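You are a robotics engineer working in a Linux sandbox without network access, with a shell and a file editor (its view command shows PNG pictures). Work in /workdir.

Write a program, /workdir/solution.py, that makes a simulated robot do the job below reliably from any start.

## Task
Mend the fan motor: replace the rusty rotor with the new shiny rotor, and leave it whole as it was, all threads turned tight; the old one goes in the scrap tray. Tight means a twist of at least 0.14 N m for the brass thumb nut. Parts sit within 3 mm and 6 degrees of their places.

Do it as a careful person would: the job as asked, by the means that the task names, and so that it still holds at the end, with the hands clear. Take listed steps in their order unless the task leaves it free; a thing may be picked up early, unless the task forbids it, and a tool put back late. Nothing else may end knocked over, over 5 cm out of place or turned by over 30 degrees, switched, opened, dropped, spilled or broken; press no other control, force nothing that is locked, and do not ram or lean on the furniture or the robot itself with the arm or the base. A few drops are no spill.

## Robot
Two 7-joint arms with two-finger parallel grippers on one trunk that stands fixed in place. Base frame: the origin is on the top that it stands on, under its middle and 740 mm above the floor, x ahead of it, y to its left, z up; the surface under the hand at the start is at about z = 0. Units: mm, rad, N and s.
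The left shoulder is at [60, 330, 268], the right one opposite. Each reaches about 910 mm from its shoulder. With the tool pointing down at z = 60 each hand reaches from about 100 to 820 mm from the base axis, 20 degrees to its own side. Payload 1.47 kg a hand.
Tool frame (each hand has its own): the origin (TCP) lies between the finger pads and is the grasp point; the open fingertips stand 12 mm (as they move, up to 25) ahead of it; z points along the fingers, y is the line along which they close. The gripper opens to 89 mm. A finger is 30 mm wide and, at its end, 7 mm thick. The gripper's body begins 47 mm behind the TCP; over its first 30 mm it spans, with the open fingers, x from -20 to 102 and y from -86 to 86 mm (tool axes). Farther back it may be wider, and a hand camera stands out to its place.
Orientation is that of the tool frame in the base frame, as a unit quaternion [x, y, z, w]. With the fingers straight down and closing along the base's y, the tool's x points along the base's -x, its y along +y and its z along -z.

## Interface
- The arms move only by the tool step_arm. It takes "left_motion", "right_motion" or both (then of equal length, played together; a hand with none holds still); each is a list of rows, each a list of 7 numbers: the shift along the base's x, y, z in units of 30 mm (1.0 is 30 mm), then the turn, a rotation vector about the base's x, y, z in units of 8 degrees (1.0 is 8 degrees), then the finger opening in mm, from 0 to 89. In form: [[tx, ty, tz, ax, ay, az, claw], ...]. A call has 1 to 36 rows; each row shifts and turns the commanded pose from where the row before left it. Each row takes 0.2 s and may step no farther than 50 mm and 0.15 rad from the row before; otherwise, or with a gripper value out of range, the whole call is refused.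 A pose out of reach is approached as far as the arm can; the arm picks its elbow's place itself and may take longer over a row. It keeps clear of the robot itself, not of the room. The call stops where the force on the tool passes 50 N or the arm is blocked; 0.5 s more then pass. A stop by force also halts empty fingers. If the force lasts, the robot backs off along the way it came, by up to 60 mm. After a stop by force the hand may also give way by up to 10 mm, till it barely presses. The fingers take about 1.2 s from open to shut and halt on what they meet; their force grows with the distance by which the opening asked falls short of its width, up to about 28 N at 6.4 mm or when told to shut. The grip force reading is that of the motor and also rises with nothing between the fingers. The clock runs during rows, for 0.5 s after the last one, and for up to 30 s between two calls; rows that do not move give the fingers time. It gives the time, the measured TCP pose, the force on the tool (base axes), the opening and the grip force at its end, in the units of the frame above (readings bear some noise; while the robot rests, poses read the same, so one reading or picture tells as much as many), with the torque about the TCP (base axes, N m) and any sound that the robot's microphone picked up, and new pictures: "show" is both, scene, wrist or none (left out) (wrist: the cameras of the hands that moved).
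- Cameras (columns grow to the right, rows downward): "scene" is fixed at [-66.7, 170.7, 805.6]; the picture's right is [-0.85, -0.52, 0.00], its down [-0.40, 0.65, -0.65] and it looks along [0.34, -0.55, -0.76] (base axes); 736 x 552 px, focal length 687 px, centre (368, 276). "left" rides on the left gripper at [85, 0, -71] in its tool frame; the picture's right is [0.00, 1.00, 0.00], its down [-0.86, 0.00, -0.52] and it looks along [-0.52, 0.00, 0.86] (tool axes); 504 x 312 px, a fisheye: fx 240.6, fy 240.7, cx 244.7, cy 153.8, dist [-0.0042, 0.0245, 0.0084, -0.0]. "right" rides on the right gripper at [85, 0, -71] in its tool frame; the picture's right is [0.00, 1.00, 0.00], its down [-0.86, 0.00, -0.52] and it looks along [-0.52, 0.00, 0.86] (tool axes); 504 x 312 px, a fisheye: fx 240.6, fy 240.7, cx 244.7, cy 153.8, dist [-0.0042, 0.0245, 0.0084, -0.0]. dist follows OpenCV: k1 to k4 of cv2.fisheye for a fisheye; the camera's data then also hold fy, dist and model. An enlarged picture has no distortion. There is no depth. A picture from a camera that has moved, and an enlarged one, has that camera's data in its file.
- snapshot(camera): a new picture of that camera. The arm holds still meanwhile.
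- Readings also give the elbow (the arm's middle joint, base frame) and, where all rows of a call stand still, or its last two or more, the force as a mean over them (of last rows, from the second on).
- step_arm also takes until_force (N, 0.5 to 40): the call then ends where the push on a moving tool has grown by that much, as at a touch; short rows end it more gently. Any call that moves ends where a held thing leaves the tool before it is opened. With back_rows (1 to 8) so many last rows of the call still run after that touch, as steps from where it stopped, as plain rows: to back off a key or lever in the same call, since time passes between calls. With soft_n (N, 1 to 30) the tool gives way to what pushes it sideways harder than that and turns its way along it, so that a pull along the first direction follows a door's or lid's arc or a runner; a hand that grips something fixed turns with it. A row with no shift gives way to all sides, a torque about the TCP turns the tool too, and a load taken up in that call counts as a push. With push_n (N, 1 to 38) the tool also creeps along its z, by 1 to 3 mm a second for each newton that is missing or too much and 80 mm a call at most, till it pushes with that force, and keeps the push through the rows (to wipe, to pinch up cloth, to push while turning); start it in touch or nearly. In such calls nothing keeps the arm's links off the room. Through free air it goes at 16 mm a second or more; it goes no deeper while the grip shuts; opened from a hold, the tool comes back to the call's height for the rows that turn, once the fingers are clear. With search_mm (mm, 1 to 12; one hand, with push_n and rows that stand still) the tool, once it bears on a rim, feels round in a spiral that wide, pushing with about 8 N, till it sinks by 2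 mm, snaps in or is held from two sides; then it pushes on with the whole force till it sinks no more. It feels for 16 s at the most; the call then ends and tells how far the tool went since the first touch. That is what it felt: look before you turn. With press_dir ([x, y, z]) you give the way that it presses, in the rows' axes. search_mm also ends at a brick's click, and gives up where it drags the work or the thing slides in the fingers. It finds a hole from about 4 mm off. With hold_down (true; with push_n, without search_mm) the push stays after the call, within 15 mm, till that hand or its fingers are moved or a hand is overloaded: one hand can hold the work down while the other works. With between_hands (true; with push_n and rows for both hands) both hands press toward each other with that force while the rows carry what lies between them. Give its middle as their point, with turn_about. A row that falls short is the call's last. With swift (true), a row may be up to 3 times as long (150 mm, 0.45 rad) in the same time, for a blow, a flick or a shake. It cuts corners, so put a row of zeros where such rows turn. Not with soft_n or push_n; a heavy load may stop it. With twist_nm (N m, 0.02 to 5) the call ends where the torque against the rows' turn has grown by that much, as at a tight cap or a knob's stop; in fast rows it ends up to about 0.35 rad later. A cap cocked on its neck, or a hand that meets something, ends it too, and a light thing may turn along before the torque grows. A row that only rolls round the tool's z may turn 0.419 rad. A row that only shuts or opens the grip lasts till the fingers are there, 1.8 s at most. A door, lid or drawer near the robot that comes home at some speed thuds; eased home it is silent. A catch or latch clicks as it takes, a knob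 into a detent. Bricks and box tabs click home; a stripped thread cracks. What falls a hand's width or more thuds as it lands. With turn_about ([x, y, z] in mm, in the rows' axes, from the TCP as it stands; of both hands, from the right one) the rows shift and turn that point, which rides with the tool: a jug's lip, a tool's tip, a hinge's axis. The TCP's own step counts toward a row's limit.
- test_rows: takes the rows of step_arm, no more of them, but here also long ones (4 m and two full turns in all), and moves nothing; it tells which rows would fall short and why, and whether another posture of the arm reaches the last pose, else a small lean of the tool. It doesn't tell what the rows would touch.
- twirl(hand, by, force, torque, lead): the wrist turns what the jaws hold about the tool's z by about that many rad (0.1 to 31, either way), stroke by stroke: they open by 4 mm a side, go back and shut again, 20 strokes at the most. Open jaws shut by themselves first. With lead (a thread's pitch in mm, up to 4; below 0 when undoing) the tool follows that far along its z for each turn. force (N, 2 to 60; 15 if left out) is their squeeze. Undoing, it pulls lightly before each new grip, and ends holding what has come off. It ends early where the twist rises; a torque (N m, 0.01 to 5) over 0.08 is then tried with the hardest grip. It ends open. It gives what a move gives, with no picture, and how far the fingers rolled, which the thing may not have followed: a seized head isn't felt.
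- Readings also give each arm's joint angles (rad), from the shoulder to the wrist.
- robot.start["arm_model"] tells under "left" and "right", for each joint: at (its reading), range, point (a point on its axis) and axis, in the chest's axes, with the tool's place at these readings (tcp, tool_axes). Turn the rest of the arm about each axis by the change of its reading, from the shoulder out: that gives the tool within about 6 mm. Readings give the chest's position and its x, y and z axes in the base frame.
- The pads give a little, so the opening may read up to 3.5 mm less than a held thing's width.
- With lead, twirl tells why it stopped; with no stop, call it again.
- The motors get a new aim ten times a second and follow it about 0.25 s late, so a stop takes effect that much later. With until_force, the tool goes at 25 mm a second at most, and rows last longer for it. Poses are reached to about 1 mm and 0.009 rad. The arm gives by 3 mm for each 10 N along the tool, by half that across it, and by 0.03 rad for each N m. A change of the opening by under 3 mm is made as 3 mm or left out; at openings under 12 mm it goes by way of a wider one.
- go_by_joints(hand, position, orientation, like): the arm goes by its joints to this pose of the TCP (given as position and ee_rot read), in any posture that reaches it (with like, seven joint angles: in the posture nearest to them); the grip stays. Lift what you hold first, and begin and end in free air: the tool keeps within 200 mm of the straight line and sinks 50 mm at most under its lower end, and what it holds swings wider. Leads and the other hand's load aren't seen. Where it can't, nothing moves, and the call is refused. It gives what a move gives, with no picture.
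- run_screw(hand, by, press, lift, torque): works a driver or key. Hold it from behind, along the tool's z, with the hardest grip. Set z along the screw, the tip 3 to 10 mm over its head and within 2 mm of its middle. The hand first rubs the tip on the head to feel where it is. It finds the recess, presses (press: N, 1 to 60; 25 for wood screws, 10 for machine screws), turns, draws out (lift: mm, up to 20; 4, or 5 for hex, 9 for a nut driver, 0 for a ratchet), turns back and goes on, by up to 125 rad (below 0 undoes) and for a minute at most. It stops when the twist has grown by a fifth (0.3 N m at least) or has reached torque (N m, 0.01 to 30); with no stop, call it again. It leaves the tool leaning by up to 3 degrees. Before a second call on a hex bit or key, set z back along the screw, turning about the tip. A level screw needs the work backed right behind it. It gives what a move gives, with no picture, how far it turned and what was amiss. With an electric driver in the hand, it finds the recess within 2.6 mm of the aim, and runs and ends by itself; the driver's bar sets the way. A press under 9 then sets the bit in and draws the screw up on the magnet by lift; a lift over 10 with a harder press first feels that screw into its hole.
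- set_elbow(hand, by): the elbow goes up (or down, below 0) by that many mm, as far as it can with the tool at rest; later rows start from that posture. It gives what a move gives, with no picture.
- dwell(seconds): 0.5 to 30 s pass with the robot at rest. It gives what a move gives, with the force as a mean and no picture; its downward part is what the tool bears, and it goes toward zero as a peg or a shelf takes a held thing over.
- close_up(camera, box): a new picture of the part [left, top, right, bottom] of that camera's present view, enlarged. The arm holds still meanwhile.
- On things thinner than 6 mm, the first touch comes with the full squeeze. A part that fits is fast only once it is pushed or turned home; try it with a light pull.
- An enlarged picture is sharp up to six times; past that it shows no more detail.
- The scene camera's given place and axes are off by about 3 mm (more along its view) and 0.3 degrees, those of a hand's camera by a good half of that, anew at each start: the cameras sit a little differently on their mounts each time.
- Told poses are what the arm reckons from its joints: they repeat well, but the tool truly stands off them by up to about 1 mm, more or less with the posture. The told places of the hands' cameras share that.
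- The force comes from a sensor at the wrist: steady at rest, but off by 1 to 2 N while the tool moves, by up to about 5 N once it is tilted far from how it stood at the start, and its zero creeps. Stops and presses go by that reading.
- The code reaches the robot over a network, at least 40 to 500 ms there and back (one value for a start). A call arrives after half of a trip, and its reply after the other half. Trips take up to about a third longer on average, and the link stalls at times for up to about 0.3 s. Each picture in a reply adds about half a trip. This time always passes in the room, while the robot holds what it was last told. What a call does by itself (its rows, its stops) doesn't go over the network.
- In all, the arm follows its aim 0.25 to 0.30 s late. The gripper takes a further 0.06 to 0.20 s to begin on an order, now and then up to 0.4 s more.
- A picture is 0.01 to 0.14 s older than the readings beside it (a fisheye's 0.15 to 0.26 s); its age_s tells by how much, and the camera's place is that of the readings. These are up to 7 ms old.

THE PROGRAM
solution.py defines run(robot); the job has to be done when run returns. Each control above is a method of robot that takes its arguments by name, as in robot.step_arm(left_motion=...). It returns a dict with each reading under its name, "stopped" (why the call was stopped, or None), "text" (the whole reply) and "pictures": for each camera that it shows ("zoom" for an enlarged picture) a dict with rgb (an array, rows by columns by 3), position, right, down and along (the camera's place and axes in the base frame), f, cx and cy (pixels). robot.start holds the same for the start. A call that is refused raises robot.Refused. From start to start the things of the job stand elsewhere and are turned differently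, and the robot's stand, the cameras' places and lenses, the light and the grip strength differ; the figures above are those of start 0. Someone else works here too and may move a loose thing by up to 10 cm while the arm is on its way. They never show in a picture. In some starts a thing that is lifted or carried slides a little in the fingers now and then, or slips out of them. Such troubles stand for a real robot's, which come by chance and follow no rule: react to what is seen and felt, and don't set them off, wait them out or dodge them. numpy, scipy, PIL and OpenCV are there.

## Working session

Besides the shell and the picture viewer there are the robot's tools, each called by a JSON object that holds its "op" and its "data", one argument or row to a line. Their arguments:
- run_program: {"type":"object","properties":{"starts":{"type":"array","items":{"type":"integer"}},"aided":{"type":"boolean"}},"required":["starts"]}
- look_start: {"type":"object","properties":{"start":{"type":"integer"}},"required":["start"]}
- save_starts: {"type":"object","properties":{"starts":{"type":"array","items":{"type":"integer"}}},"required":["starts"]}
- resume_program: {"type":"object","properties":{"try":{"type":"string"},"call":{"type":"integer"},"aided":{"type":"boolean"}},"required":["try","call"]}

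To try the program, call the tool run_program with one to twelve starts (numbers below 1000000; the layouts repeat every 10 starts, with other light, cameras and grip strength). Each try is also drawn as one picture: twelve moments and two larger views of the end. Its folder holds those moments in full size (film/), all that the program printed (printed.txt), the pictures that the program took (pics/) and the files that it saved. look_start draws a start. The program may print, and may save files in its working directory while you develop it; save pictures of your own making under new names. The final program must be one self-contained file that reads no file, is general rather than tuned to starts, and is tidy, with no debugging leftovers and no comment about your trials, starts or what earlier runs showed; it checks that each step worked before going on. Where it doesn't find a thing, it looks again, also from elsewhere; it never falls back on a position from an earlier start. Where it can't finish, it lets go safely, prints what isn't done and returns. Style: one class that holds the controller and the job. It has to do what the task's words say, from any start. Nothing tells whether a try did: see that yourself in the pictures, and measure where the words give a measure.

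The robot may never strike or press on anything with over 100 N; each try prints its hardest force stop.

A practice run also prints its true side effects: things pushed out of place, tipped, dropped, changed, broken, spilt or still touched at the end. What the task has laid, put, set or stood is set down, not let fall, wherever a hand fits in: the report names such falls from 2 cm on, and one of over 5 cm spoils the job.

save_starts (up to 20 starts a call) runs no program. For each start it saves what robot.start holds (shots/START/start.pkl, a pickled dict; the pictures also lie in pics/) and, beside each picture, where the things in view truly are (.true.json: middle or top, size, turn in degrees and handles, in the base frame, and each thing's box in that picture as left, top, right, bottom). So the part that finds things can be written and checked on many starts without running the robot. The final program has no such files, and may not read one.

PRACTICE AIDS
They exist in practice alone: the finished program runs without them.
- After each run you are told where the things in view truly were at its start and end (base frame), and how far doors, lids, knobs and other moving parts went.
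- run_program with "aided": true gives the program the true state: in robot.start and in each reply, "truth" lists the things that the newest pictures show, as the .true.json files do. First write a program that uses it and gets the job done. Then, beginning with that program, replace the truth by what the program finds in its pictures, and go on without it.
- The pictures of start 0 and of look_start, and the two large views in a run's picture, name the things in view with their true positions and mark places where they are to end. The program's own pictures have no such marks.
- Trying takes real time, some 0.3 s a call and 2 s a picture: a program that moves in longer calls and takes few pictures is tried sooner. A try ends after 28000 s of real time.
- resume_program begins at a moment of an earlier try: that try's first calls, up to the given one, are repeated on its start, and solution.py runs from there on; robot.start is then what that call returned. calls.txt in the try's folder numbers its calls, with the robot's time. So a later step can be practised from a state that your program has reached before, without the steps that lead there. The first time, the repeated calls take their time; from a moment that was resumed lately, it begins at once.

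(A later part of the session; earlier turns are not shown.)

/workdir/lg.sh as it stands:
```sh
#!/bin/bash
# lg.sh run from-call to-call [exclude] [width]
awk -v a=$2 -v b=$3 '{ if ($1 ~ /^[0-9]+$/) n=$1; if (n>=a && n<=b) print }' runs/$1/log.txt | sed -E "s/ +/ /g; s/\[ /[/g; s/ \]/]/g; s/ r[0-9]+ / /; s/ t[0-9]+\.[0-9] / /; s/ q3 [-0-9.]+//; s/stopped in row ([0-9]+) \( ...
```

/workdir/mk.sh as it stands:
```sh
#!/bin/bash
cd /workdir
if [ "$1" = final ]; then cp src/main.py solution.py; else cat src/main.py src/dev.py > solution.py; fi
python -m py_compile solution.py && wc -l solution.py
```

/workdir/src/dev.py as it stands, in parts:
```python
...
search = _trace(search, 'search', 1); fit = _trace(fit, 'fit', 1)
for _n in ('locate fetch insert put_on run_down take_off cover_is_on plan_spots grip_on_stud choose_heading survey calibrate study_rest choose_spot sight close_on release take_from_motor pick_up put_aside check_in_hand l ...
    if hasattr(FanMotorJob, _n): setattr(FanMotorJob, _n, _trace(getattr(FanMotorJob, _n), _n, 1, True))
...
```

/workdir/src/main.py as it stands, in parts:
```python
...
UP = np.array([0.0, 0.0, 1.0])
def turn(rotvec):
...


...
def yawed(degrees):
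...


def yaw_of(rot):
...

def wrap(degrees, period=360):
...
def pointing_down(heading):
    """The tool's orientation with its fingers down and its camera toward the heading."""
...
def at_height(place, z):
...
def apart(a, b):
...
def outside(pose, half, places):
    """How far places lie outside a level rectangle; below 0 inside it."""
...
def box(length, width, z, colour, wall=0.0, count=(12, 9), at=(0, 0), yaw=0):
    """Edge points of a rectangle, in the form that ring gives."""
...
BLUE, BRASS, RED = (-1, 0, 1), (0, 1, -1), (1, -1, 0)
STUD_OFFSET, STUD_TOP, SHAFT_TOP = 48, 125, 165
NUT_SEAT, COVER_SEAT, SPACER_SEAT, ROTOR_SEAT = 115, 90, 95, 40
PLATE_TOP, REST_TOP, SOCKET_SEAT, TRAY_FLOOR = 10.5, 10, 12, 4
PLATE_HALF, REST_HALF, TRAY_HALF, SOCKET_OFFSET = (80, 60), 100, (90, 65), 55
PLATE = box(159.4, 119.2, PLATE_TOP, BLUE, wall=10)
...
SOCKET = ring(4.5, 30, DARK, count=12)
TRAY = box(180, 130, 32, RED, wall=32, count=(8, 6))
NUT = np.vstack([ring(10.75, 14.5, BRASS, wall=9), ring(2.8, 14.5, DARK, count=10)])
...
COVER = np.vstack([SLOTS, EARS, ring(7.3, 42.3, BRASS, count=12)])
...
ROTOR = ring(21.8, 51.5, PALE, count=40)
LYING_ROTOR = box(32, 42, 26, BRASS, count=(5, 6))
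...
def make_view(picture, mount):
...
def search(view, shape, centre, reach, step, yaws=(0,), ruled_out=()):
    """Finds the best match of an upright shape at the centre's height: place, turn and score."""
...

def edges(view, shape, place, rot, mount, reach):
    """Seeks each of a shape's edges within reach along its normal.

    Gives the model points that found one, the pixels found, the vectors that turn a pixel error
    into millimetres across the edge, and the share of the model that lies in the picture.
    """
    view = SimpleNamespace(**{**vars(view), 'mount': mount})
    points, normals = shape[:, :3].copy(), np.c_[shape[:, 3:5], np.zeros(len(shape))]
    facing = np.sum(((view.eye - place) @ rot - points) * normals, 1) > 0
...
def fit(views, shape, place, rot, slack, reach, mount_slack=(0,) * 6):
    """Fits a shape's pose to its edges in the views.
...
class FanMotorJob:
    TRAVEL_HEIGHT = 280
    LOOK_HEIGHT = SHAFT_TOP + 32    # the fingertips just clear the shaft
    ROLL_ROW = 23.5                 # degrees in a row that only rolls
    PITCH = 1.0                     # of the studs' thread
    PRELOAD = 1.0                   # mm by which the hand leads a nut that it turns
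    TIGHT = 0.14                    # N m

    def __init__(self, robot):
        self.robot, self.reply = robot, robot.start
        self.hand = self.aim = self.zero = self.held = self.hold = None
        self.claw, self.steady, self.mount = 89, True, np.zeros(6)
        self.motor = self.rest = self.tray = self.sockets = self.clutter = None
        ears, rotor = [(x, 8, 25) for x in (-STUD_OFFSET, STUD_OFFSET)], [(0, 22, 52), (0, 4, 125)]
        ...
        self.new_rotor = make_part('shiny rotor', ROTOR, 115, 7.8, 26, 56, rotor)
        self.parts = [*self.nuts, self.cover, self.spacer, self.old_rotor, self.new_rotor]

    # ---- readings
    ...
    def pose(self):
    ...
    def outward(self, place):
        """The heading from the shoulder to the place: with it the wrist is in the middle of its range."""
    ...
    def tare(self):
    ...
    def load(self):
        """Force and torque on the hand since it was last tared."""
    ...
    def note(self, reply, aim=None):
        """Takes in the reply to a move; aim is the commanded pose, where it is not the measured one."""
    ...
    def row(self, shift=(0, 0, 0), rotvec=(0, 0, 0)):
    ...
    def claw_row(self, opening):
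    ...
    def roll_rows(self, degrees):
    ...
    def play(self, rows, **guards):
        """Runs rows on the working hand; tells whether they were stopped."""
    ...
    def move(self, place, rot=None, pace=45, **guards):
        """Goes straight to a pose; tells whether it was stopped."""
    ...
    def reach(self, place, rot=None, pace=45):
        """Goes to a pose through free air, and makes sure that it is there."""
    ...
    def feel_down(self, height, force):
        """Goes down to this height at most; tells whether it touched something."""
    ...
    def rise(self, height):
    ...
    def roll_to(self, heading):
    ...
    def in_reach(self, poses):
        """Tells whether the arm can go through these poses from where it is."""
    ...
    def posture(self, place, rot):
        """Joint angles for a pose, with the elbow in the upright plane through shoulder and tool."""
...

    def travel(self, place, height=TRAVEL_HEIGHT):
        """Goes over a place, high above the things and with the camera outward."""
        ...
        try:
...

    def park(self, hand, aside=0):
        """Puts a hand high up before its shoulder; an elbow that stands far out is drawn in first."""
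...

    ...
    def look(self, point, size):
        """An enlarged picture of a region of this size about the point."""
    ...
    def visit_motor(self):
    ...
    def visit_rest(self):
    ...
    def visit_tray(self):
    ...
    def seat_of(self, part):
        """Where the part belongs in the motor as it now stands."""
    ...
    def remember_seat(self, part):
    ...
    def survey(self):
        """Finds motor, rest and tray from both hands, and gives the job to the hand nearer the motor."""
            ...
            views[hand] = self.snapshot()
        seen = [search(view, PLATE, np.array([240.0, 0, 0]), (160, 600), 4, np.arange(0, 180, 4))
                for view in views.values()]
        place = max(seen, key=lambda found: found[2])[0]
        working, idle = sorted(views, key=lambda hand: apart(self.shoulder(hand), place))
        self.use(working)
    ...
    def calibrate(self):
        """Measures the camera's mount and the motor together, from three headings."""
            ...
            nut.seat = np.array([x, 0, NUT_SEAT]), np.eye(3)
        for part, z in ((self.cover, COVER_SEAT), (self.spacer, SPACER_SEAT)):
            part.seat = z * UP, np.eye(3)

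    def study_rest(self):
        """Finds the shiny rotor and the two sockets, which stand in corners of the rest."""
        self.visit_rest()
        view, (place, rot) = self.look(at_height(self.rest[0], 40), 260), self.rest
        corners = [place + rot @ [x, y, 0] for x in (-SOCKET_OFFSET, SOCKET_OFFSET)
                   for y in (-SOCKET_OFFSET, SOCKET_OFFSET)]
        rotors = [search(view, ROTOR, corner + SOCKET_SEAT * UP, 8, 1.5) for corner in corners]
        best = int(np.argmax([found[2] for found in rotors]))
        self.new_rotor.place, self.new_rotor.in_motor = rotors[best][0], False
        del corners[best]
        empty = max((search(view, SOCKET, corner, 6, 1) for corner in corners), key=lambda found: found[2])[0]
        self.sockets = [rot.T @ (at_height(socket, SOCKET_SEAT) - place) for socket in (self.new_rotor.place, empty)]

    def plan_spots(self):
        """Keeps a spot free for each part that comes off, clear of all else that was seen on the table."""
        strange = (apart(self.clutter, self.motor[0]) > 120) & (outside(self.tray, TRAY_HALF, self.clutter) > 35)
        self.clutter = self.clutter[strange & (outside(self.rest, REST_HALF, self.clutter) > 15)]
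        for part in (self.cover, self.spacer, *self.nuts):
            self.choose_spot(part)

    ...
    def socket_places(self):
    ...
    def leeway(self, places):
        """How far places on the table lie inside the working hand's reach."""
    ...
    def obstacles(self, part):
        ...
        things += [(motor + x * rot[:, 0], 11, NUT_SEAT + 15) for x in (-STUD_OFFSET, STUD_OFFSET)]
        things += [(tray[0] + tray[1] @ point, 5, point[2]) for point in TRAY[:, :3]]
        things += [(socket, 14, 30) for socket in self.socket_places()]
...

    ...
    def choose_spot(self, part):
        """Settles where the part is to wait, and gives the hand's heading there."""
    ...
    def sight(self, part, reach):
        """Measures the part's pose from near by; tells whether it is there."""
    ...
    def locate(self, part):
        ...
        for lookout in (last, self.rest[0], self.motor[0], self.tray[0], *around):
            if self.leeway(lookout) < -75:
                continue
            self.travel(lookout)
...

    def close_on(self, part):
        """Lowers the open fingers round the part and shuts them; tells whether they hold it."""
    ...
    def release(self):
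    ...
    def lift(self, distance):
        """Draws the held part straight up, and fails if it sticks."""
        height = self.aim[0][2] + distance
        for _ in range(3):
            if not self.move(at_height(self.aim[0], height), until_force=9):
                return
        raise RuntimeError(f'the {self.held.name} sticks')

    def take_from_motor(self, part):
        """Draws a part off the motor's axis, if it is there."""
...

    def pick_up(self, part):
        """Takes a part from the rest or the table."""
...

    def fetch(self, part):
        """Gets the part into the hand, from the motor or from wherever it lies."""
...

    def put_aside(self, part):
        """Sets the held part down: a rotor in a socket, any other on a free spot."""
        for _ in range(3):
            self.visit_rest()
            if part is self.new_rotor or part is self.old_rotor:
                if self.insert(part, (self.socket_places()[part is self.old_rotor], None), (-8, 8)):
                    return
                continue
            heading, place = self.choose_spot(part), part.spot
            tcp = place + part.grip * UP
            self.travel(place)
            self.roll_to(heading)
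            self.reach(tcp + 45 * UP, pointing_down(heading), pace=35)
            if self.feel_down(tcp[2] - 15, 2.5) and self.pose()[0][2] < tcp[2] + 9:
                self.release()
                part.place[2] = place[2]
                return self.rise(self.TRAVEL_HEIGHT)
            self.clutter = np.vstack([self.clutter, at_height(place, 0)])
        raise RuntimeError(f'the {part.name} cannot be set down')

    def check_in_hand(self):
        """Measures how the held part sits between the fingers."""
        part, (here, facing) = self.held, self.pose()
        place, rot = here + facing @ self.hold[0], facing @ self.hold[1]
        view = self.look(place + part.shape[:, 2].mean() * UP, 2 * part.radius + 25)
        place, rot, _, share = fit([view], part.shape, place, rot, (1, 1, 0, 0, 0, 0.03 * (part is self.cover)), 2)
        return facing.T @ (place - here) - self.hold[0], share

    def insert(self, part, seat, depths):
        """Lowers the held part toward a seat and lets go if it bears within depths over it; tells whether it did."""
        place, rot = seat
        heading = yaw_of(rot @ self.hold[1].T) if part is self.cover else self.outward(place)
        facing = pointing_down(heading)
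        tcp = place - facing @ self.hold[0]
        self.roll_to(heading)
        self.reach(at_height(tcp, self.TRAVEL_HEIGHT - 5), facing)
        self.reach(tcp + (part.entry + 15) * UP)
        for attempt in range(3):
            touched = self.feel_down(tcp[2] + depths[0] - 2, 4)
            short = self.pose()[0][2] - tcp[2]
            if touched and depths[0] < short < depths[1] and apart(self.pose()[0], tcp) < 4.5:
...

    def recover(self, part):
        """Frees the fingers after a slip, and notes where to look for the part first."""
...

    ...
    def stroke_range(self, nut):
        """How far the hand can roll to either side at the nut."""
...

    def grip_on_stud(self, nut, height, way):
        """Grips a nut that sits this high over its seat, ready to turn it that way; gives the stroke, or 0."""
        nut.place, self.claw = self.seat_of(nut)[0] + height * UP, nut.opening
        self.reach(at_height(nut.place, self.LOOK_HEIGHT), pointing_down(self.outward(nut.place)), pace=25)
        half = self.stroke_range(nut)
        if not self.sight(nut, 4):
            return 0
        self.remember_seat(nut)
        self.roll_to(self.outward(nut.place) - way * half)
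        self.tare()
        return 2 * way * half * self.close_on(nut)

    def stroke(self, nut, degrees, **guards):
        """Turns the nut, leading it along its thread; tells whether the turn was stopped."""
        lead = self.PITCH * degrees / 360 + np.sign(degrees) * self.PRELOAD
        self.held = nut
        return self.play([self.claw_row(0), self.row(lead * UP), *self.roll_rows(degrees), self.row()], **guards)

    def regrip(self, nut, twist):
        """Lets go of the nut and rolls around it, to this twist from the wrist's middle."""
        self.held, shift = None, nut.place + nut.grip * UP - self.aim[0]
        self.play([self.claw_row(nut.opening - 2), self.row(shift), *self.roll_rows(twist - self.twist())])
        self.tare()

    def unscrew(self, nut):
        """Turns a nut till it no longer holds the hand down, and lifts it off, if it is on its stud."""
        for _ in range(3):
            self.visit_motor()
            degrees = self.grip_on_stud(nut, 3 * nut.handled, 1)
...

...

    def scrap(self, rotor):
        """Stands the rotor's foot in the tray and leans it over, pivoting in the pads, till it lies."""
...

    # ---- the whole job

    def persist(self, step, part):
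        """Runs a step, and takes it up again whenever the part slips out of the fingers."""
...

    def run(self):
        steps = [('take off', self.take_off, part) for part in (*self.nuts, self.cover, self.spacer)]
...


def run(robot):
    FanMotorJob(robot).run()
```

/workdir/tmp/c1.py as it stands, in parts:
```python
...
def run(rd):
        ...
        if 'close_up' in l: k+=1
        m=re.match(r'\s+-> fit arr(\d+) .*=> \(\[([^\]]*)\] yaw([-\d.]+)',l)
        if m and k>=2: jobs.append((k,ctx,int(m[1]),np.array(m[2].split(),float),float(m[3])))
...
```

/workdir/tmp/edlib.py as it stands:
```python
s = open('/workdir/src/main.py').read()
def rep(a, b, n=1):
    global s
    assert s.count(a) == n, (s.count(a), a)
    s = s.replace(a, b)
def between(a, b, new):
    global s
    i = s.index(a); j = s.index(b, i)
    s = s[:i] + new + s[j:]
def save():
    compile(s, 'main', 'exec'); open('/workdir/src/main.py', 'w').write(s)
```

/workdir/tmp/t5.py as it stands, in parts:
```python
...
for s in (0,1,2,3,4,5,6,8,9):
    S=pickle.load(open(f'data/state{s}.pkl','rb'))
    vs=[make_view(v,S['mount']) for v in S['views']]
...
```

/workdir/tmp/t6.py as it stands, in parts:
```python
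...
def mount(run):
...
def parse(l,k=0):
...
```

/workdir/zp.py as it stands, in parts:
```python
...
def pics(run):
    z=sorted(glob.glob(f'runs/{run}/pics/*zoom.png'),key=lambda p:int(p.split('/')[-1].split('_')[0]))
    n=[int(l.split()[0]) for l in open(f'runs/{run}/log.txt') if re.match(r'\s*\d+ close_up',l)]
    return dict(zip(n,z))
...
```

```bash
cd /workdir && ./lg.sh 017_start64 452 500 'close_up|test|search arr|T (nylon|shiny|cover|parts|scrap|rusty)' 150 | head -70
```

```text
 452 go_b [219.3 92.7 279.5] yaw-56.1/tilt0.2 F [0.3 0.4 0.1] T [-0.07 0.05 0.] op 21.4 27.6 
 T nut (219,93,259,-155,1) (226,45,123,-113,0)
 T nut (220,93,259,-155,1) (226,45,123,-113,0)
 -> fit arr42 [219.8 92.64 0.] yaw96.2 => ([220.5 91.64 0.] yaw97.1 [1.7 -1.63 3.82 0. 0. 0.] 0.76)
== check_in_hand
 -> fit arr42 [219.46 93.37 251.4] yaw134.8/tilt0.4 => ([219.57 93.64 251.4] yaw134.8/tilt0.4 [1.7 -1.63 3.82 0. 0. 0.] 0.60)
 -> check_in_hand => ([-0.17 -0.24 -0.] 0.60)
== insert first nut ([214.87 139.44 115.] yaw0.6) (2.50 7)
 456 step2 [215.2 139. 274.9] yaw-51.0/tilt0.3 F [0.2 0.2 -0.2] T [-0.03 0.03 0.] op 21.4 28.3 
 T nut (215,139,254,-150,0) (226,45,123,-113,0)
 457 step3 [215.2 139.2 169.3] yaw-51.1/tilt0.4 F [0.2 0.8 -0.3] T [-0.11 0.02 0.01] op 21.4 27.9 
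 T nut (215,139,149,-150,0) (226,45,123,-113,0)
 458 step7 [215. 139.1 151.] yaw-50.9/tilt0.4 F [0. 0.4 -0.2] T [-0.06 0.02 0.] op 21.4 28.1 uf4 TOUCH7
 T nut (215,140,131,-150,1) (226,45,123,-113,0)
 459 step2 [214.5 139.8 147.6] yaw-50.6/tilt0.2 F [0.1 -0.2 0.7] T [-0.08 0.12 0.01] op 21.4 28.3 {'push_n': 4, 'search_mm': 3} the left tool went sin
 T fan motor body (220,93,63,-83,0)
 T nut (214,140,127,-151,0) (226,45,123,-113,0)
 460 step1 [214.5 139.8 147.6] yaw-50.6/tilt0.2 F [1.3 -0.6 -2.3] T [-0.15 0.1 0.] op 21.4 28.0 
 461 step2 [214.5 139.8 147.6] yaw-50.6/tilt0.2 F [0.5 0.8 0.2] T [-0.11 0.13 0.01] op 21.4 27.8 uf4 TOUCH2
== release
 462 step2 [214.5 139.7 147.6] yaw-50.6/tilt0.2 F [0.5 0.5 0.1] T [-0.09 0.08 0.01] op 32.3 0.0 
 463 step3 [214. 140.4 196.8] yaw-50.6/tilt0.1 F [0.2 0.5 0.3] T [-0.08 0.04 0.] op 32.3 0.0 
 -> insert => True
== run_down first nut
== grip_on_stud first nut 4.20 -1
 464 step1 [214.9 139.5 197.] yaw-51.2/tilt0.2 F [0.6 0.2 0.] T [-0.04 0.09 0.01] op 32.3 0.1 
== stroke_range first nut
 -> stroke_range => 140
== sight first nut 4
 -> fit arr42 [214.87 140.24 119.2] yaw140.2 => ([214.71 139.85 119.2] yaw140.2 [1.7 -1.63 3.82 0. 0. 0.] 0.81)
 -> sight => True
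 468 step6 [214.6 139.6 197.4] yaw89.4/tilt0.2 F [0.3 0.4 0.] T [-0.07 0.06 0.] op 32.3 0.0 
== close_on first nut
 469 step1 [214.7 139.5 197.4] yaw89.1/tilt0.2 F [0.3 0.4 0.2] T [-0.07 0.05 0.] op 32.3 0.1 
 470 step2 [214.4 140. 147.2] yaw89.1/tilt0.1 F [0.4 0.4 0.3] T [-0.07 0.06 0.] op 32.3 0.0 uf4 
 471 step2 [214.3 140. 147.2] yaw89.1/tilt0.1 F [-0.3 0.5 0.3] T [-0.08 0.06 -0.01] op 22.1 28.1 
 -> close_on => True
 -> grip_on_stud => -280
 472 step15 [214.1 140.1 146.5] yaw168.5/tilt0.3 F [-0.8 2. 3.7] T [-0.04 0.08 0.03] op 22.1 28.4 {'twist_nm': 0.12} 
 T nut (214,140,127,-71,0) (226,45,123,-113,0)
 473 step14 [214.2 139.8 146.4] yaw89.0/tilt0.2 F [0.4 0.3 0.2] T [-0.06 0.06 0.] op 29.7 0.2 
 474 step15 [214.7 139.9 145.6] yaw168.7/tilt0.2 F [-0.8 1.2 3.4] T [-0.04 0.07 0.03] op 21.4 27.5 {'twist_nm': 0.12} 
 T nut (214,140,126,8,0) (226,45,123,-113,0)
 475 step14 [214.7 140. 145.3] yaw89.1/tilt0.2 F [0.4 0.6 0.2] T [-0.1 0.06 0.01] op 30.4 0.0 
 476 step15 [214.2 140.2 144.7] yaw168.7/tilt0.2 F [-0.9 1.3 2.7] T [-0.06 0.16 0.02] op 21.4 28.0 {'twist_nm': 0.12} 
 T nut (214,140,125,89,0) (226,45,123,-113,0)
 477 step14 [214.8 139.1 145.1] yaw89.2/tilt0.1 F [0.4 0.2 -0.1] T [-0.04 0.07 0.01] op 30.4 0.2 
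 478 step15 [214.8 139.7 144.1] yaw169.3/tilt0.2 F [-0.4 0.1 2.8] T [-0.04 0.11 0.02] op 22.1 28.1 {'twist_nm': 0.12} 
 T nut (214,140,125,169,0) (226,45,123,-113,0)
 479 step14 [214.3 139.8 143.8] yaw89.0/tilt0.2 F [0.2 0.5 0.1] T [-0.08 0.04 0.] op 29.7 0.1 
 480 step15 [214.3 140.2 143.2] yaw168.9/tilt0.2 F [-1.3 1.7 3.6] T [-0.06 0.07 0.03] op 21.4 28.6 {'twist_nm': 0.12} 
 T nut (214,140,124,-112,0) (226,45,123,-113,0)
 481 step14 [214.3 139.9 143.3] yaw89.4/tilt0.1 F [0.6 0.2 0.] T [-0.04 0.09 0.] op 30.4 0.1 
 482 step15 [214.7 140.1 142.7] yaw168.6/tilt0.1 F [-1.8 0.8 3.5] T [-0.02 0.07 0.02] op 21.4 28.1 {'twist_nm': 0.12} 
 T nut (214,140,124,-30,0) (226,45,123,-113,0)
 483 step14 [214.5 139.9 143.6] yaw89.2/tilt0.1 F [0.6 0.2 0.3] T [-0.04 0.1 0.] op 30.4 0.1 
 484 step15 [214.7 140.1 142.7] yaw168.6/tilt0.2 F [-0.6 1.7 3.7] T [0.01 0.12 0.02] op 22.1 27.3 {'twist_nm': 0.12} 
 T nut (214,140,123,50,0) (226,45,123,-113,0)
 485 step14 [214.6 140. 143.9] yaw89.0/tilt0.3 F [0.4 0.2 0.1] T [-0.02 0.06 0.01] op 29.7 0.0 
 486 step15 [214.5 140. 143.4] yaw-113.4/tilt0.2 F [-0.5 -0.7 0.3] T [-0.02 0.07 -0.21] op 21.1 28.1 {'twist_nm': 0.12} stopped in row 13 (left hand):
 T nut (214,140,123,-160,0) (226,45,123,-113,0)
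== tighten first nut
 487 step7 [214.3 140.4 143.9] yaw-5.3/tilt0.4 F [0.5 0.3 0.4] T [-0.05 0.09 0.01] op 30.4 0.0 
 488 step2 [214.6 140.2 144.1] yaw-5.8/tilt0.3 F [0.8 -1.3 0.1] T [-0.09 0.15 0.05] op 22.1 28.1 
 489 step1 [214.5 140.2 144.] yaw-9.4/tilt0.3 F [0.5 -0.1 0.4] T [-0.05 0.09 0.21] op 22.1 27.4 {'twist_nm': 0.35} 
 490 step1 [214.6 140.2 144.] yaw-13.4/tilt0.3 F [0.8 -0.1 0.4] T [-0.02 0.05 0.16] op 22.1 28.2 {'twist_nm': 0.35} 
 491 step1 [214.7 140.1 144.] yaw-17.6/tilt0.3 F [0.6 -0.2 0.2] T [0.01 0.08 0.09] op 21.4 28.1 {'twist_nm': 0.35} 
 492 step1 [214.6 140.1 144.] yaw-21.5/tilt0.4 F [0.5 -0.2 0.3] T [0.01 0.07 0.09] op 21.4 28.0 {'twist_nm': 0.35} 
 493 step1 [214.7 140. 144.1] yaw-25.3/tilt0.3 F [0.9 -0.7 -0.1] T [0. 0.11 0.17] op 21.1 27.8 {'twist_nm': 0.35} 
 494 step1 [214.8 140. 144.1] yaw-29.2/tilt0.4 F [0.6 -0.2 0.3] T [-0.06 0.19 0.22] op 21.4 28.1 {'twist_nm': 0.35} 
```

```bash
cd /workdir && python - <<'E'
import json,glob
for s in range(10):
    T={}
    for f in glob.glob(f'shots/{s}/**/*.true.json',recursive=True)+glob.glob(f'shots/{s+10}/**/*.true.json',recursive=True):
        d=json.load(open(f)); d=d if isinstance(d,list) else d.get('things',d)
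        for t in d:
            if 'centre' in t or 'top' in t: T[t['name']]=t
    print(s,[(k[:12],[int(v) for v in t.get('centre',t.get('top'))],[int(v) for v in t['size']],t.get('yaw')) for k,t in T.items() if not any(w in k for w in('nut','rotor','cover','spacer','rest','tray'))])
E
```

```text
Traceback (most recent call last):
  File "<stdin>", line 8, in <module>
KeyError: 'size'
```

```bash
cd /workdir && ./lg.sh 017_start64 402 428 'close_up|test|search arr|T (nylon|shiny|cover|parts|scrap|rusty)|stroke_range|close_on' 130 | head -42; python - <<'E'
import json,glob
for s in range(10):
    T={}
    for f in glob.glob(f'shots/{s}/**/*.true.json',recursive=True)+glob.glob(f'shots/{s+10}/**/*.true.json',recursive=True):
        d=json.load(open(f)); d=d if isinstance(d,list) else d.get('things',d)
        for t in d:
            if 'centre' in t or 'top' in t: T[t['name']]=t
    print(s,[(k[:12],[int(v) for v in t.get('centre',t.get('top'))],[v for kk,v in t.items() if 'size' in kk and s==0],t.get('yaw')) for k,t in T.items() if not any(w in k for w in('nut','rotor','cover','spacer','rest','tray'))])
E
```

```text
 402 step1 [225.1 44.2 197.9] yaw-60.4/tilt0.3 F [0.2 0.4 0.] T [-0.05 0.03 0.] op 32.3 0.0 
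== sight second nut 4
 -> fit arr42 [227.68 42.59 121.5] yaw140.0 => ([227.8 43.09 121.5] yaw140.0 [1.7 -1.63 3.82 0. 0. 0.] 0.69)
 -> sight => True
 406 step6 [225.5 44.4 198.1] yaw80.3/tilt0.1 F [0.3 0.4 0.4] T [-0.06 0.05 0.] op 32.3 0.0 
 407 step1 [228.3 42.7 196.9] yaw80.2/tilt0.2 F [0.3 0.5 0.2] T [-0.08 0.04 0.] op 32.3 0.1 
 408 step2 [228.1 42.9 149.8] yaw80.2/tilt0.2 F [0.3 0.6 0.2] T [-0.09 0.05 0.] op 32.3 0.0 uf4 
 409 step2 [227.3 43.1 149.5] yaw80.1/tilt0.4 F [-2.7 0.7 1.] T [-0.03 0.14 0.01] op 23.8 28.0 
 T nut (200,661,8,-25,0) (226,45,128,-162,20)
 -> grip_on_stud => -280
 410 step15 [224.5 45.2 147.3] yaw160.0/tilt0.9 F [-11.3 5.4 3.5] T [0.07 0.37 0.01] op 21.1 27.9 {'twist_nm': 0.12} 
 T fan motor body (220,93,63,-83,0)
 T nut (200,661,8,-25,0) (225,45,129,-95,15)
 411 step14 [228.1 42.2 149.3] yaw80.6/tilt0.3 F [0.6 0.7 0.2] T [-0.11 0.08 0.] op 30.4 0.1 
 T nut (200,661,8,-25,0) (225,45,127,-94,0)
 412 step15 [226.2 44.6 147.8] yaw160.5/tilt0.8 F [-5.6 5.7 3.8] T [0.13 0.13 0.02] op 21.1 27.6 {'twist_nm': 0.12} 
 T nut (200,661,8,-25,0) (225,45,127,-4,0)
 413 step14 [227.7 42.9 148.3] yaw80.3/tilt0.2 F [0.2 0.7 0.3] T [-0.09 0.06 -0.01] op 30.4 0.0 
 414 step15 [225.7 44.5 147.] yaw160.4/tilt0.3 F [-4.8 6.1 3.6] T [0.14 0.18 0.01] op 21.1 27.9 {'twist_nm': 0.12} 
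 T nut (200,661,8,-25,0) (225,45,126,85,0)
 415 step14 [228.4 42.6 147.6] yaw80.3/tilt0.3 F [0.4 0.4 0.] T [-0.07 0.06 -0.01] op 30.4 0.0 
 416 step15 [225.7 44.7 146.2] yaw160.4/tilt0.6 F [-4.6 6.5 3.4] T [0.03 0.18 0.02] op 21.1 27.6 {'twist_nm': 0.12} 
 T nut (200,661,8,-25,0) (226,45,125,175,0)
 417 step14 [228.9 42.6 147.1] yaw80.3/tilt0.1 F [0.3 0.6 0.2] T [-0.1 0.05 0.] op 30.4 0.2 
 T nut (200,661,8,-25,0) (226,45,126,175,0)
 418 step15 [225.4 44.7 145.7] yaw160.1/tilt0.5 F [-8.9 7.8 6.5] T [0.02 0.22 0.02] op 21.1 27.8 {'twist_nm': 0.12} 
 T nut (200,661,8,-25,0) (226,45,125,-96,0)
 419 step14 [228.1 42.9 145.9] yaw80.6/tilt0.3 F [0.6 0.5 0.3] T [-0.09 0.09 0.] op 30.4 0.0 
 420 step15 [225.8 44.4 144.3] yaw160.1/tilt0.7 F [-5.1 7.3 4.2] T [-0.01 0.09 0.03] op 21.4 27.5 {'twist_nm': 0.12} 
 T nut (200,661,8,-25,0) (226,45,124,-8,0)
 421 step14 [228.5 42.7 145.3] yaw80.3/tilt0.4 F [0.2 0.7 0.2] T [-0.1 0.03 0.] op 30.4 0.1 
 422 step15 [225.6 44.6 143.9] yaw160.1/tilt0.5 F [-8.8 7.1 4.9] T [-0.02 0.21 0.03] op 21.4 27.8 {'twist_nm': 0.12} 
 T nut (200,661,8,-25,0) (226,45,124,81,0)
 423 step14 [228.8 42.6 144.6] yaw80.6/tilt0.3 F [0.3 0.7 0.1] T [-0.1 0.06 0.] op 30.4 0.0 
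 424 step15 [226.7 44.1 143.] yaw160.3/tilt0.3 F [-5.3 5.5 3.3] T [0.03 0.23 0.01] op 21.4 28.1 {'twist_nm': 0.12} 
 T nut (200,661,8,-25,0) (226,45,123,166,0)
 425 step14 [228.4 42.7 144.3] yaw80.5/tilt0.3 F [0.5 0.7 0.1] T [-0.12 0.07 0.] op 30.4 0.0 
 426 step15 [227.7 44.1 142.6] yaw167.9/tilt0.4 F [1.5 0.7 -0.1] T [-0.18 0.02 -0.13] op 22.1 28.0 {'twist_nm': 0.12} stopped in r
 T fan motor body (220,92,63,-83,0)
 T nut (200,661,8,-25,0) (226,45,123,-100,0)
== tighten second nut
 427 step10 [226.9 43.1 143.9] yaw-14.0/tilt0.4 F [0.3 0.5 0.4] T [-0.09 0.05 -0.01] op 29.7 0.1 
0 [('fan motor bo', [207, -288, 63], [[160.0, 120.0, 125.0]], -92.0), ('fan motor le', [473, -287, 133], [[420.0, 193.0, 265.0]], -84.0), ('blue work t-', [464, 145, 43], [], None)]
1 [('fan motor bo', [189, -61, 63], [], -91.0), ('fan motor le', [422, -18, 133], [], -80.0)]
2 [('fan motor bo', [261, -281, 63], [], -86.0), ('fan motor le', [465, -229, 133], [], -82.0), ('blue work t-', [457, 137, 43], [], None)]
3 [('fan motor bo', [185, -146, 63], [], -70.0), ('fan motor le', [430, -140, 133], [], -96.0), ('blue work t-', [481, 287, 43], [], None)]
4 [('fan motor bo', [219, 93, 63], [], -84.0), ('fan motor le', [451, 85, 133], [], -94.0), ('blue work t-', [518, 467, 43], [], None)]
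5 [('fan motor bo', [210, -261, 63], [], -92.0), ('fan motor le', [485, -229, 133], [], -87.0), ('blue work t-', [443, 166, 43], [], None)]
6 [('fan motor bo', [252, -264, 63], [], -78.0), ('fan motor le', [456, -293, 133], [], -88.0), ('blue work t-', [462, 152, 43], [], None)]
7 [('fan motor bo', [205, -322, 63], [], -78.0), ('blue work t-', [473, 119, 43], [], None), ('fan motor le', [470, -298, 133], [], -73.0)]
8 [('fan motor bo', [232, -304, 63], [], -104.0), ('blue work t-', [458, 138, 43], [], None), ('fan motor le', [470, -291, 133], [], -81.0)]
9 [('fan motor bo', [226, 43, 63], [], -112.0), ('fan motor le', [459, 43, 133], [], -99.0), ('blue work t-', [516, 434, 43], [], None)]
```

```bash
cd /workdir && cp src/main.py src/main_v3.py && cat > tmp/e10.py <<'E'
from edlib import *
rep("TRAY = box(180, 130, 32, RED, wall=32, count=(8, 6))", "TRAY = box(180, 130, 30, RED, count=(8, 6))")
rep("PLATE_TOP, REST_TOP, SOCKET_SEAT, TRAY_FLOOR = 10.5, 10, 12, 4", "PLATE_TOP, REST_TOP, SOCKET_SEAT, TRAY_FLOOR, TRAY_RIM = 10.5, 10, 12, 4, 32")
rep("(tray[0] + tray[1] @ point, 5, point[2])", "(tray[0] + tray[1] @ point, 5, TRAY_RIM)")
rep("""    LOOK_HEIGHT = SHAFT_TOP + 32    # the fingertips just clear the shaft
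""", """    FINGERS = 25.4                  # from the TCP to the tips of nearly shut fingers
    LOOK_HEIGHT = SHAFT_TOP + 32    # the fingertips just clear the shaft
""")
between("    def travel(self", "    def park(", '''    def swing(self, place):
        """Goes to a place by the joints, and ends with the camera outward."""
        rot = pointing_down(self.outward(place))
        try:
            self.note(self.robot.go_by_joints(
                hand=self.hand, position=place.tolist(), orientation=Rotation.from_matrix(rot).as_quat().tolist(),
                like=self.posture(place, rot).tolist()))
        except self.robot.Refused:
            self.roll_to(self.outward(self.aim[0]))
            self.move(place, rot, pace=30)
        if np.linalg.norm(self.pose()[0] - place) > 10:
            raise RuntimeError('the arm cannot get to a place')

    def travel(self, place, height=TRAVEL_HEIGHT):
        """Goes high over a place. A swing past the motor leads over it, not out over what stands behind."""
        self.rise(min(height, self.TRAVEL_HEIGHT))
        if height <= self.TRAVEL_HEIGHT:
            motor, ends = self.motor[0], np.array([self.aim[0], place])
            sides = [wrap(self.outward(end) - self.outward(motor)) > 0 for end in ends]
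            if sides[0] != sides[1] and apart(ends, motor).min() > 120:
                self.swing(at_height(motor, height))
        self.swing(at_height(place, height))

''')
rep("""        for part, z in ((self.cover, COVER_SEAT), (self.spacer, SPACER_SEAT)):
            part.seat = z * UP, np.eye(3)
""", """        for part, z in ((self.cover, COVER_SEAT), (self.spacer, SPACER_SEAT)):
            part.seat = z * UP, np.eye(3)
""")
between("    def study_rest(self", "    def plan_spots(", '''    def study_rest(self):
        """Finds the shiny rotor and the two sockets, which stand in corners of the rest."""
        for twist in (0, 60, -60):
            self.visit_rest()
            place, rot = self.rest
            self.roll_to(self.outward(place) + twist)
            view = self.look(at_height(place, 40), 260)
            corners = [place + rot @ [x, y, 0] for x in (-SOCKET_OFFSET, SOCKET_OFFSET)
                       for y in (-SOCKET_OFFSET, SOCKET_OFFSET)]
            full = best_of(search(view, ROTOR, corner + SOCKET_SEAT * UP, 8, 1.5) for corner in corners)
            empty = best_of(search(view, SOCKET, corner, 6, 1) for corner in corners if apart(corner, full[0]) > 20)
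            if full[2] > 0.5:
                self.new_rotor.place, self.new_rotor.in_motor = full[0], False
                self.sockets = [rot.T @ (at_height(found[0], SOCKET_SEAT) - place) for found in (full, empty)]
                return
        raise RuntimeError('the shiny rotor is not to be seen')

''')
rep("""        seen = [search(view, PLATE, np.array([240.0, 0, 0]), (160, 600), 4, np.arange(0, 180, 4))
                for view in views.values()]
        place = max(seen, key=lambda found: found[2])[0]
""", """        place = best_of(search(view, PLATE, np.array([240.0, 0, 0]), (160, 600), 4, np.arange(0, 180, 4))
                        for view in views.values())[0]
""")
rep('''def edges(view''', '''def best_of(matches):
    return max(matches, key=lambda match: match[2])


def edges(view''')
rep("""                return
        raise RuntimeError(f'the {self.held.name} sticks')
""", """                return
        self.release()
        raise RuntimeError(f'the {part.name} sticks')
""")
rep("""        height = self.aim[0][2] + distance
""", """        part, height = self.held, self.aim[0][2] + distance
""")
between("    def take_from_motor(self", "    def pick_up(", '''    def feel_shaft(self):
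        """How far over its seat the rotor in the motor stands, by a touch with shut fingers; None if there is none."""
        seated, self.claw = at_height(self.seat_of(self.cover)[0], SHAFT_TOP + self.FINGERS), self.new_rotor.opening
        self.reach(seated + 30 * UP)
        self.play([self.claw_row(0)])
        touched, height = self.feel_down(seated[2] - 8, 3), self.aim[0][2] - seated[2]
        self.reach(seated + 30 * UP)
        return height if touched else None

    def take_from_motor(self, part):
        """Draws a part off the motor's axis, if it is there; one that fell back may stand higher than its seat."""
        raised = 0
        for attempt in range(3):
            self.visit_motor()
            if part.handled and part in self.rotors and (raised := self.feel_shaft()) is None:
                return
            part.place, part.rot = self.seat_of(part)
            part.place[2] += raised
            self.claw = part.opening
            self.move(at_height(part.place, self.LOOK_HEIGHT + raised), **({'until_force': 5} if part.handled else {}))
            if part not in self.rotors and not self.sight(part, 4) and not attempt:
                continue
            self.remember_seat(part)
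            if self.close_on(part):
                return self.lift(part.entry + 5)
            raised += self.aim[0][2] - part.place[2] - part.grip + 3 * part.handled

''')
rep("""        self.parts = [*self.nuts, self.cover, self.spacer, self.old_rotor, self.new_rotor]
""", """        self.rotors = [self.new_rotor, self.old_rotor]
        self.parts = [*self.nuts, self.cover, self.spacer, *self.rotors]
""")
between("    def put_aside(self", "    def recover(", '''    def put_aside(self, part):
        """Sets the held part down: a rotor in a socket, any other on a free spot."""
        for _ in range(3):
            if part in self.rotors or outside(self.rest, REST_HALF, part.spot) < part.radius + 110:
                self.visit_rest()
            if part in self.rotors:
                socket = self.socket_places()[self.rotors.index(part)]
                if self.insert(part, socket, (-3, 15)):
                    part.place = socket
                    return
                continue
            heading, place = self.choose_spot(part), part.spot
            tcp = place + part.grip * UP
            self.travel(place)
            self.roll_to(heading)
            self.reach(tcp + 45 * UP, pointing_down(heading), pace=35)
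            if self.feel_down(tcp[2] - 15, 2.5) and self.pose()[0][2] < tcp[2] + 12:
                self.release()
                part.place[2] = place[2]
                return self.rise(self.TRAVEL_HEIGHT)
            self.clutter = np.vstack([self.clutter, at_height(place, 0)])
        raise RuntimeError(f'the {part.name} cannot be set down')

    def take_off(self, part):
        self.fetch(part)
        self.put_aside(part)

    def square_cover(self, clear):
        """Turns the held cover so that its ears are over the studs, at this height of the hand or above it."""
        cover, (here, facing) = self.cover, self.pose()
        place, rot = here + facing @ self.hold[0], facing @ self.hold[1]
        view = self.look(place + 25 * UP, 2 * cover.radius + 25)
        place, rot, score = search(view, COVER, place, 4, 0.8, yaw_of(rot) + np.arange(-14, 15, 2))
        if score > 0.4:
            rot = fit([view], COVER, place, rot, (1, 1, 0, 0, 0, 0.03), 2)[1]
            error = wrap(yaw_of(self.seat_of(cover)[1]) - yaw_of(rot))
            if abs(error) > (1 if here[2] > clear - 10 else 3):
                self.lift(max(clear - here[2], 0))
                self.play(self.roll_rows(error))

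    def insert(self, part, seat, depths):
        """Lowers the held part toward a seat and lets go if it bears within depths over it; tells whether it did."""
        heading = yaw_of(self.seat_of(part)[1] @ self.hold[1].T) if part is self.cover else self.outward(seat)
        facing = pointing_down(heading)
        tcp, short = seat - facing @ self.hold[0], np.inf
        self.roll_to(heading)
        self.reach(at_height(tcp, self.TRAVEL_HEIGHT - 5), facing)
        self.reach(tcp + (part.entry + 15) * UP)
        for width in (3, 3, 0) if part.shape is NUT else (3, 4, 6, 0):
            if part is self.cover:
                self.square_cover(tcp[2] + 18)
            self.feel_down(tcp[2] + depths[0] - 3, 4)
            short, before = self.pose()[0][2] - tcp[2], short
            if depths[0] < short < depths[1] and apart(self.pose()[0], tcp) < (4.5 if part.shape is NUT else 9):
                self.release()
                self.move(at_height(self.aim[0], self.LOOK_HEIGHT), pace=20)
                return True
            if short < depths[1] or not width:
                break
            if short > before - 1:
                self.lift(2)
                self.move(at_height(tcp, self.aim[0][2]), facing)
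            self.play([self.row()] * 2, push_n=4, search_mm=width)
            self.move(self.aim[0] + 0.5 * UP)
        self.lift(part.entry + 15 - short)
        return False

    def is_seated(self, part):
        """Checks a part that is in the motor: the rotor by its height, the cover by its ears."""
        if part is self.new_rotor:
            raised = self.feel_shaft()
            return raised is not None and abs(raised) < 3
        if part is self.cover:
            place, rot = part.place, part.rot = self.seat_of(part)
            return self.sight(part, 4) and apart(part.place, place) < 2.5 and abs(yaw_of(part.rot @ rot.T)) < 4
        return True

    def put_on(self, part):
        """Sets a part into its seat; a nut only onto the start of its thread."""
        for _ in range(5):
            if part.in_motor:
                self.take_off(part)
            self.pick_up(part)
            for _ in range(2):
                self.visit_motor()
                part.in_motor = self.insert(part, self.seat_of(part)[0], (2.5, 6.2) if part.shape is NUT else (-2, 8))
                if part.in_motor:
                    break
            else:
                self.put_aside(part)
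            if part.in_motor and self.is_seated(part):
                return
        raise RuntimeError(f'the {part.name} does not go on')

''')
between("    def grip_on_stud(self", "    def stroke(", '''    def grip_on_stud(self, nut, height, way):
        """Grips a nut that sits this high over its seat, ready to turn it that way; gives the stroke, or 0."""
        nut.place = on_stud = self.seat_of(nut)[0] + height * UP
        self.claw = nut.opening
        self.reach(at_height(on_stud, self.LOOK_HEIGHT), pointing_down(self.outward(on_stud)), pace=25)
        half = self.stroke_range(nut)
        if not self.sight(nut, 4):
            return 0
        if nut.handled and apart(nut.place, on_stud) > 1.5:
            nut.place = on_stud
        self.remember_seat(nut)
        self.roll_to(self.outward(nut.place) - way * half)
        self.tare()
        return 2 * way * half * self.close_on(nut)

''')
between("    def regrip(self", "    def unscrew(", '''    def regrip(self, nut, twist):
        """Lets go of the nut, gives way to the side that it pushed to, and rolls to this twist of the wrist."""
        side_force = at_height(self.load(), 0)
        if np.linalg.norm(side_force) > 4:
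            nut.place = nut.place + 0.2 * side_force
        self.held, shift = None, nut.place + nut.grip * UP - self.aim[0]
        self.play([self.claw_row(nut.opening - 2), self.row(shift), *self.roll_rows(twist - self.twist())])
        self.tare()

''')
between("    def scrap(self", "    # ---- the whole job", '''    def stand_in_tray(self, rotor):
        """Sets the foot of the held rotor down at one end of the tray, a little aslant; gives the way that it leans."""
        place, rot = self.tray
        plans = [(sign * rot[:, 0], yaw_of(rot) + flip) for sign in (1, -1) for flip in (0, 180)]
        for way, heading in sorted(plans, key=lambda plan: abs(wrap(plan[1] - self.outward(place)))):
            facing = turn(np.cross(UP, way) * np.radians(10)) @ pointing_down(heading)
            start, end = place - 60 * way + TRAY_FLOOR * UP - rotor.grip * facing[:, 2], place + 55 * way + 45 * UP
            route = [at_height(start, 200), start, end, at_height(end, 200)]
            if self.in_reach([(self.aim[0], pointing_down(heading)), *((point, facing) for point in route)]):
                self.roll_to(heading)
                self.reach(route[0], facing, pace=20)
                self.reach(start + 45 * UP, pace=25)
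                if not self.feel_down(start[2] - 20, 1.5) or self.aim[0][2] > start[2] + 20:
                    raise RuntimeError('the floor of the tray is not where it should be')
                return way
        raise RuntimeError('the tray is out of reach')

    def lean_over(self, way):
        """Leads the top of the standing rotor down an arc, so that it pivots in the pads till it lies on its core."""
        length, lean = self.aim[0][2] - TRAY_FLOOR - 7, np.radians(np.arange(4, 81, 4))
        sin, cos = np.sin(lean), np.cos(lean)
        path = (np.outer(length * sin - np.interp(lean, (1, 1.4), (0, 12)), way)
                + np.outer(np.maximum(length * cos + 4 * sin, (length - 21) * cos + 22 * sin), UP))
        path += self.aim[0] - path[0]
        for _ in range(6):
            ahead = path[np.argmin(np.linalg.norm(path - self.aim[0], axis=1)) + 1:]
            if not self.play([self.row(shift) for shift in np.diff([self.aim[0], *ahead], axis=0)], until_force=12):
                return
            path += 3 * way + UP

    def scrap(self, rotor):
        """Lays the rotor in the tray."""
        rotor.seat = self.new_rotor.seat = at_height(self.cover.seat[0], ROTOR_SEAT), np.eye(3)
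        self.fetch(rotor)
        self.visit_tray()
        self.lean_over(self.stand_in_tray(rotor))
        self.release()
        self.move(at_height(self.aim[0], 200), pace=25)
        self.visit_tray()
        for twist in (0, 60, -60):
            self.roll_to(self.outward(self.tray[0]) + twist)
            place, _, score = search(self.look(self.tray[0], 220), LYING_ROTOR, self.tray[0], 80, 2, range(0, 180, 10))
            if score > 0.35 and outside(self.tray, TRAY_HALF, place) < 0:
                return
        raise RuntimeError(f'the {rotor.name} is not to be seen in the tray')

''')
between("    def run(self):", "def run(robot)", '''    def let_go(self):
        """Sets down what the hand still holds, where it is if it can go nowhere else, and takes the hand away."""
        try:
            if self.held:
                self.put_aside(self.held)
        except self.troubles:
            held, self.held = self.held, None
            if held:
                self.feel_down(self.FINGERS + 2, 3)
        self.play([self.claw_row(self.cover.opening), self.row()])
        self.rise(self.TRAVEL_HEIGHT)

    def run(self):
        steps = [('take off', self.take_off, part) for part in (*self.nuts, self.cover, self.spacer)]
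        steps += [('scrap', self.scrap, self.old_rotor)]
        steps += [('fit', self.put_on, part) for part in (self.new_rotor, self.spacer, self.cover)]
        steps += [('screw on', self.screw_on, nut) for nut in reversed(self.nuts)]
        try:
            self.survey()
            self.calibrate()
            self.study_rest()
            self.plan_spots()
            while steps:
                self.persist(*steps[0][1:])
                del steps[0]
        except self.troubles as trouble:
            print(f'Stopped: {trouble}. Not done:', ', '.join(f'{verb} the {part.name}' for verb, _, part in steps))
        self.let_go()


''')
rep("""        self.hand = self.aim = self.zero""", """        self.troubles = RuntimeError, InterruptedError, robot.Refused
        self.hand = self.aim = self.zero""")
save()
E
cd tmp && python e10.py && cd .. && grep -n "part in self.rotors\|rotors.index" src/main.py
```

```text
754:            if part.handled and part in self.rotors and (raised := self.feel_shaft()) is None:
795:            if part in self.rotors or outside(self.rest, REST_HALF, part.spot) < part.radius + 110:
797:            if part in self.rotors:
798:                socket = self.socket_places()[self.rotors.index(part)]
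```

```bash
cd /workdir && cat > tmp/e11.py <<'E'
from edlib import *
rep("""            self.move(at_height(part.place, self.LOOK_HEIGHT + raised), **({'until_force': 5} if part.handled else {}))
""", """            self.reach(at_height(part.place, self.LOOK_HEIGHT + raised))
""")
rep("""            raised += self.aim[0][2] - part.place[2] - part.grip + 3 * part.handled
""", """            if part.handled:
                raised += self.aim[0][2] - part.place[2] - part.grip + 3
""")
between("    def square_cover(self", "    def insert(", '''    def sight_in_hand(self):
        """Measures how the held part is turned; gives how far it seems to have slid between the fingers."""
        part, (here, facing) = self.held, self.pose()
        part.place = gripped = here + facing @ self.hold[0]
        part.rot = yawed(yaw_of(facing @ self.hold[1]))
        self.sight(part, 6)
        self.hold = self.hold[0], facing.T @ part.rot
        return apart(part.place, gripped)

    def square_cover(self, clear):
        """Turns the held cover so that its ears are over the studs, at this height of the hand or above it."""
        self.sight_in_hand()
        error, depth = wrap(yaw_of(self.seat_of(self.cover)[1] @ self.cover.rot.T), 60), clear - self.aim[0][2]
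        if abs(error) > (3 if depth > 10 else 1):
            self.lift(max(depth, 0))
            self.play(self.roll_rows(error))

''')
rep("""                self.move(at_height(tcp, self.aim[0][2]), facing)
""", """                self.move(at_height(tcp, self.aim[0][2]), facing, until_force=6)
""")
rep("""        heading = yaw_of(self.seat_of(part)[1] @ self.hold[1].T) if part""", """        if part.shape is NUT and self.sight_in_hand() > 2:
            return False
        heading = yaw_of(self.seat_of(part)[1] @ self.hold[1].T) if part""")
rep("""            if self.leeway(lookout) < -75:
""", """            if self.leeway(lookout) < -75 or apart(self.clutter, lookout).min() < 40:
""")
save()
E
cd tmp && python e11.py && cd .. && cat > tmp/t7.py <<'E'
import sys,os; sys.path[:0]=['.','src','tmp']
from t6 import *
runs=[d for d in sorted(os.listdir('runs')) if d.startswith('017')]
for d in runs:
    L=open(f'runs/{d}/log.txt').read().split('\n'); P=pics(d); out=[]
    for i,l in enumerate(L):
        if re.match(r'\s*\d+ close_up',l): n=int(l.split()[0])
        if '-> check_in_hand' in l:
            f=L[i-1]; k=int(re.search(r'arr(\d+)',f)[1])
            if k not in (42,len(COVER)) or n not in P: continue
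            p,R=parse(f); v=make_view(load(P[n]),mount(d)); sh=NUT if k==42 else COVER
            yaws=yaw_of(R)+(np.arange(-90,90,3) if k!=42 else np.zeros(1))
            a,b,sc=search(v,sh,p,6,0.8,yaws); a,b,_,share=fit([v],sh,a,b,(2,2,0,0,0,0.05*(k!=42)),2)
            out.append('%s %.2f %.2f d%.1f y%.1f'%('N' if k==42 else 'C',sc,share,apart(a,p),wrap(yaw_of(b)-yaw_of(R))))
    print(d[-2:],' | '.join(out).replace(' y0.0',''))
import pickle
for s in (0,1,2,3,4,5,6,8,9):
    S=pickle.load(open(f'data/state{s}.pkl','rb'))
    v=make_view(S['views'][0 if S['hand']=='left' else 1],np.zeros(6))
    a,b,sc=search(v,TRAY,at_height((240,S['motor'][0][1]),0),(160,450),4,np.arange(0,180,4))
    a2,b2,sc2=search(v,TRAY,at_height((240,S['motor'][0][1]+250),0),(160,250),4,np.arange(0,180,4))
    print(s,'tray',round(sc,2),round(float(apart(a,S['tray'][0])),1),'other',round(sc2,2))
E
python tmp/t7.py
```

```text
41 C 0.57 0.49 d0.7 y0.2 | N 0.98 0.64 d0.2 | N 0.98 0.69 d0.3
45 
48 C 0.69 0.65 d0.8 y-0.1 | N 0.98 0.64 d0.2 | N 0.93 0.62 d0.2
49 C 0.75 0.74 d0.5 | N 0.95 0.62 d1.6 | N 0.98 0.64 d0.9
60 C 0.73 0.69 d0.5 y-0.1 | N 0.94 0.69 d0.6 | N 0.97 0.67 d0.4
61 C 0.58 0.55 d0.8 y0.3 | N 0.99 0.74 d0.1 | N 0.98 0.69 d0.7
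62 C 0.74 0.67 d0.2 y-0.4 | N 0.96 0.69 d0.8 | N 0.98 0.62 d1.5
63 C 0.63 0.61 d0.2 y0.3 | N 0.98 0.67 d0.3 | N 1.00 0.76 d0.3
64 C 0.60 0.57 d0.3 y4.9 | C 0.57 0.57 d0.1 y0.1 | N 0.90 0.57 d1.8 | N 0.95 0.71 d0.9
66 C 0.56 0.51 d0.2 y-0.1 | N 0.89 0.69 d0.2 | N 0.96 0.69 d0.3
67 C 0.69 0.64 d0.2 | C 0.70 0.68 d0.5 y3.1 | N 0.96 0.62 d0.7 | N 0.95 0.62 d0.4
69 C 0.70 0.71 d0.4 y-5.1 | C 0.72 0.73 d0.4 y-0.1 | N 0.93 0.71 d0.3 | N 0.95 0.64 d0.7
0 tray 1.0 9.7 other 0.22
1 tray 1.0 6.8 other 0.19
2 tray 1.0 4.8 other 0.25
3 tray 1.0 9.9 other 0.22
4 tray 0.84 4.7 other 0.26
5 tray 1.0 9.3 other 0.25
6 tray 0.99 3.4 other 0.21
8 tray 1.0 6.9 other 0.21
9 tray 0.84 10.0 other 0.23
```

```bash
cd /workdir && sed -i "s/^for _n in ('locate fetch/for _n in ('feel_shaft sight_in_hand square_cover is_seated stand_in_tray lean_over let_go visit_tray locate fetch/" src/dev.py
./mk.sh dev && awk 'length>120' src/main.py
```

```text
1178 solution.py
```

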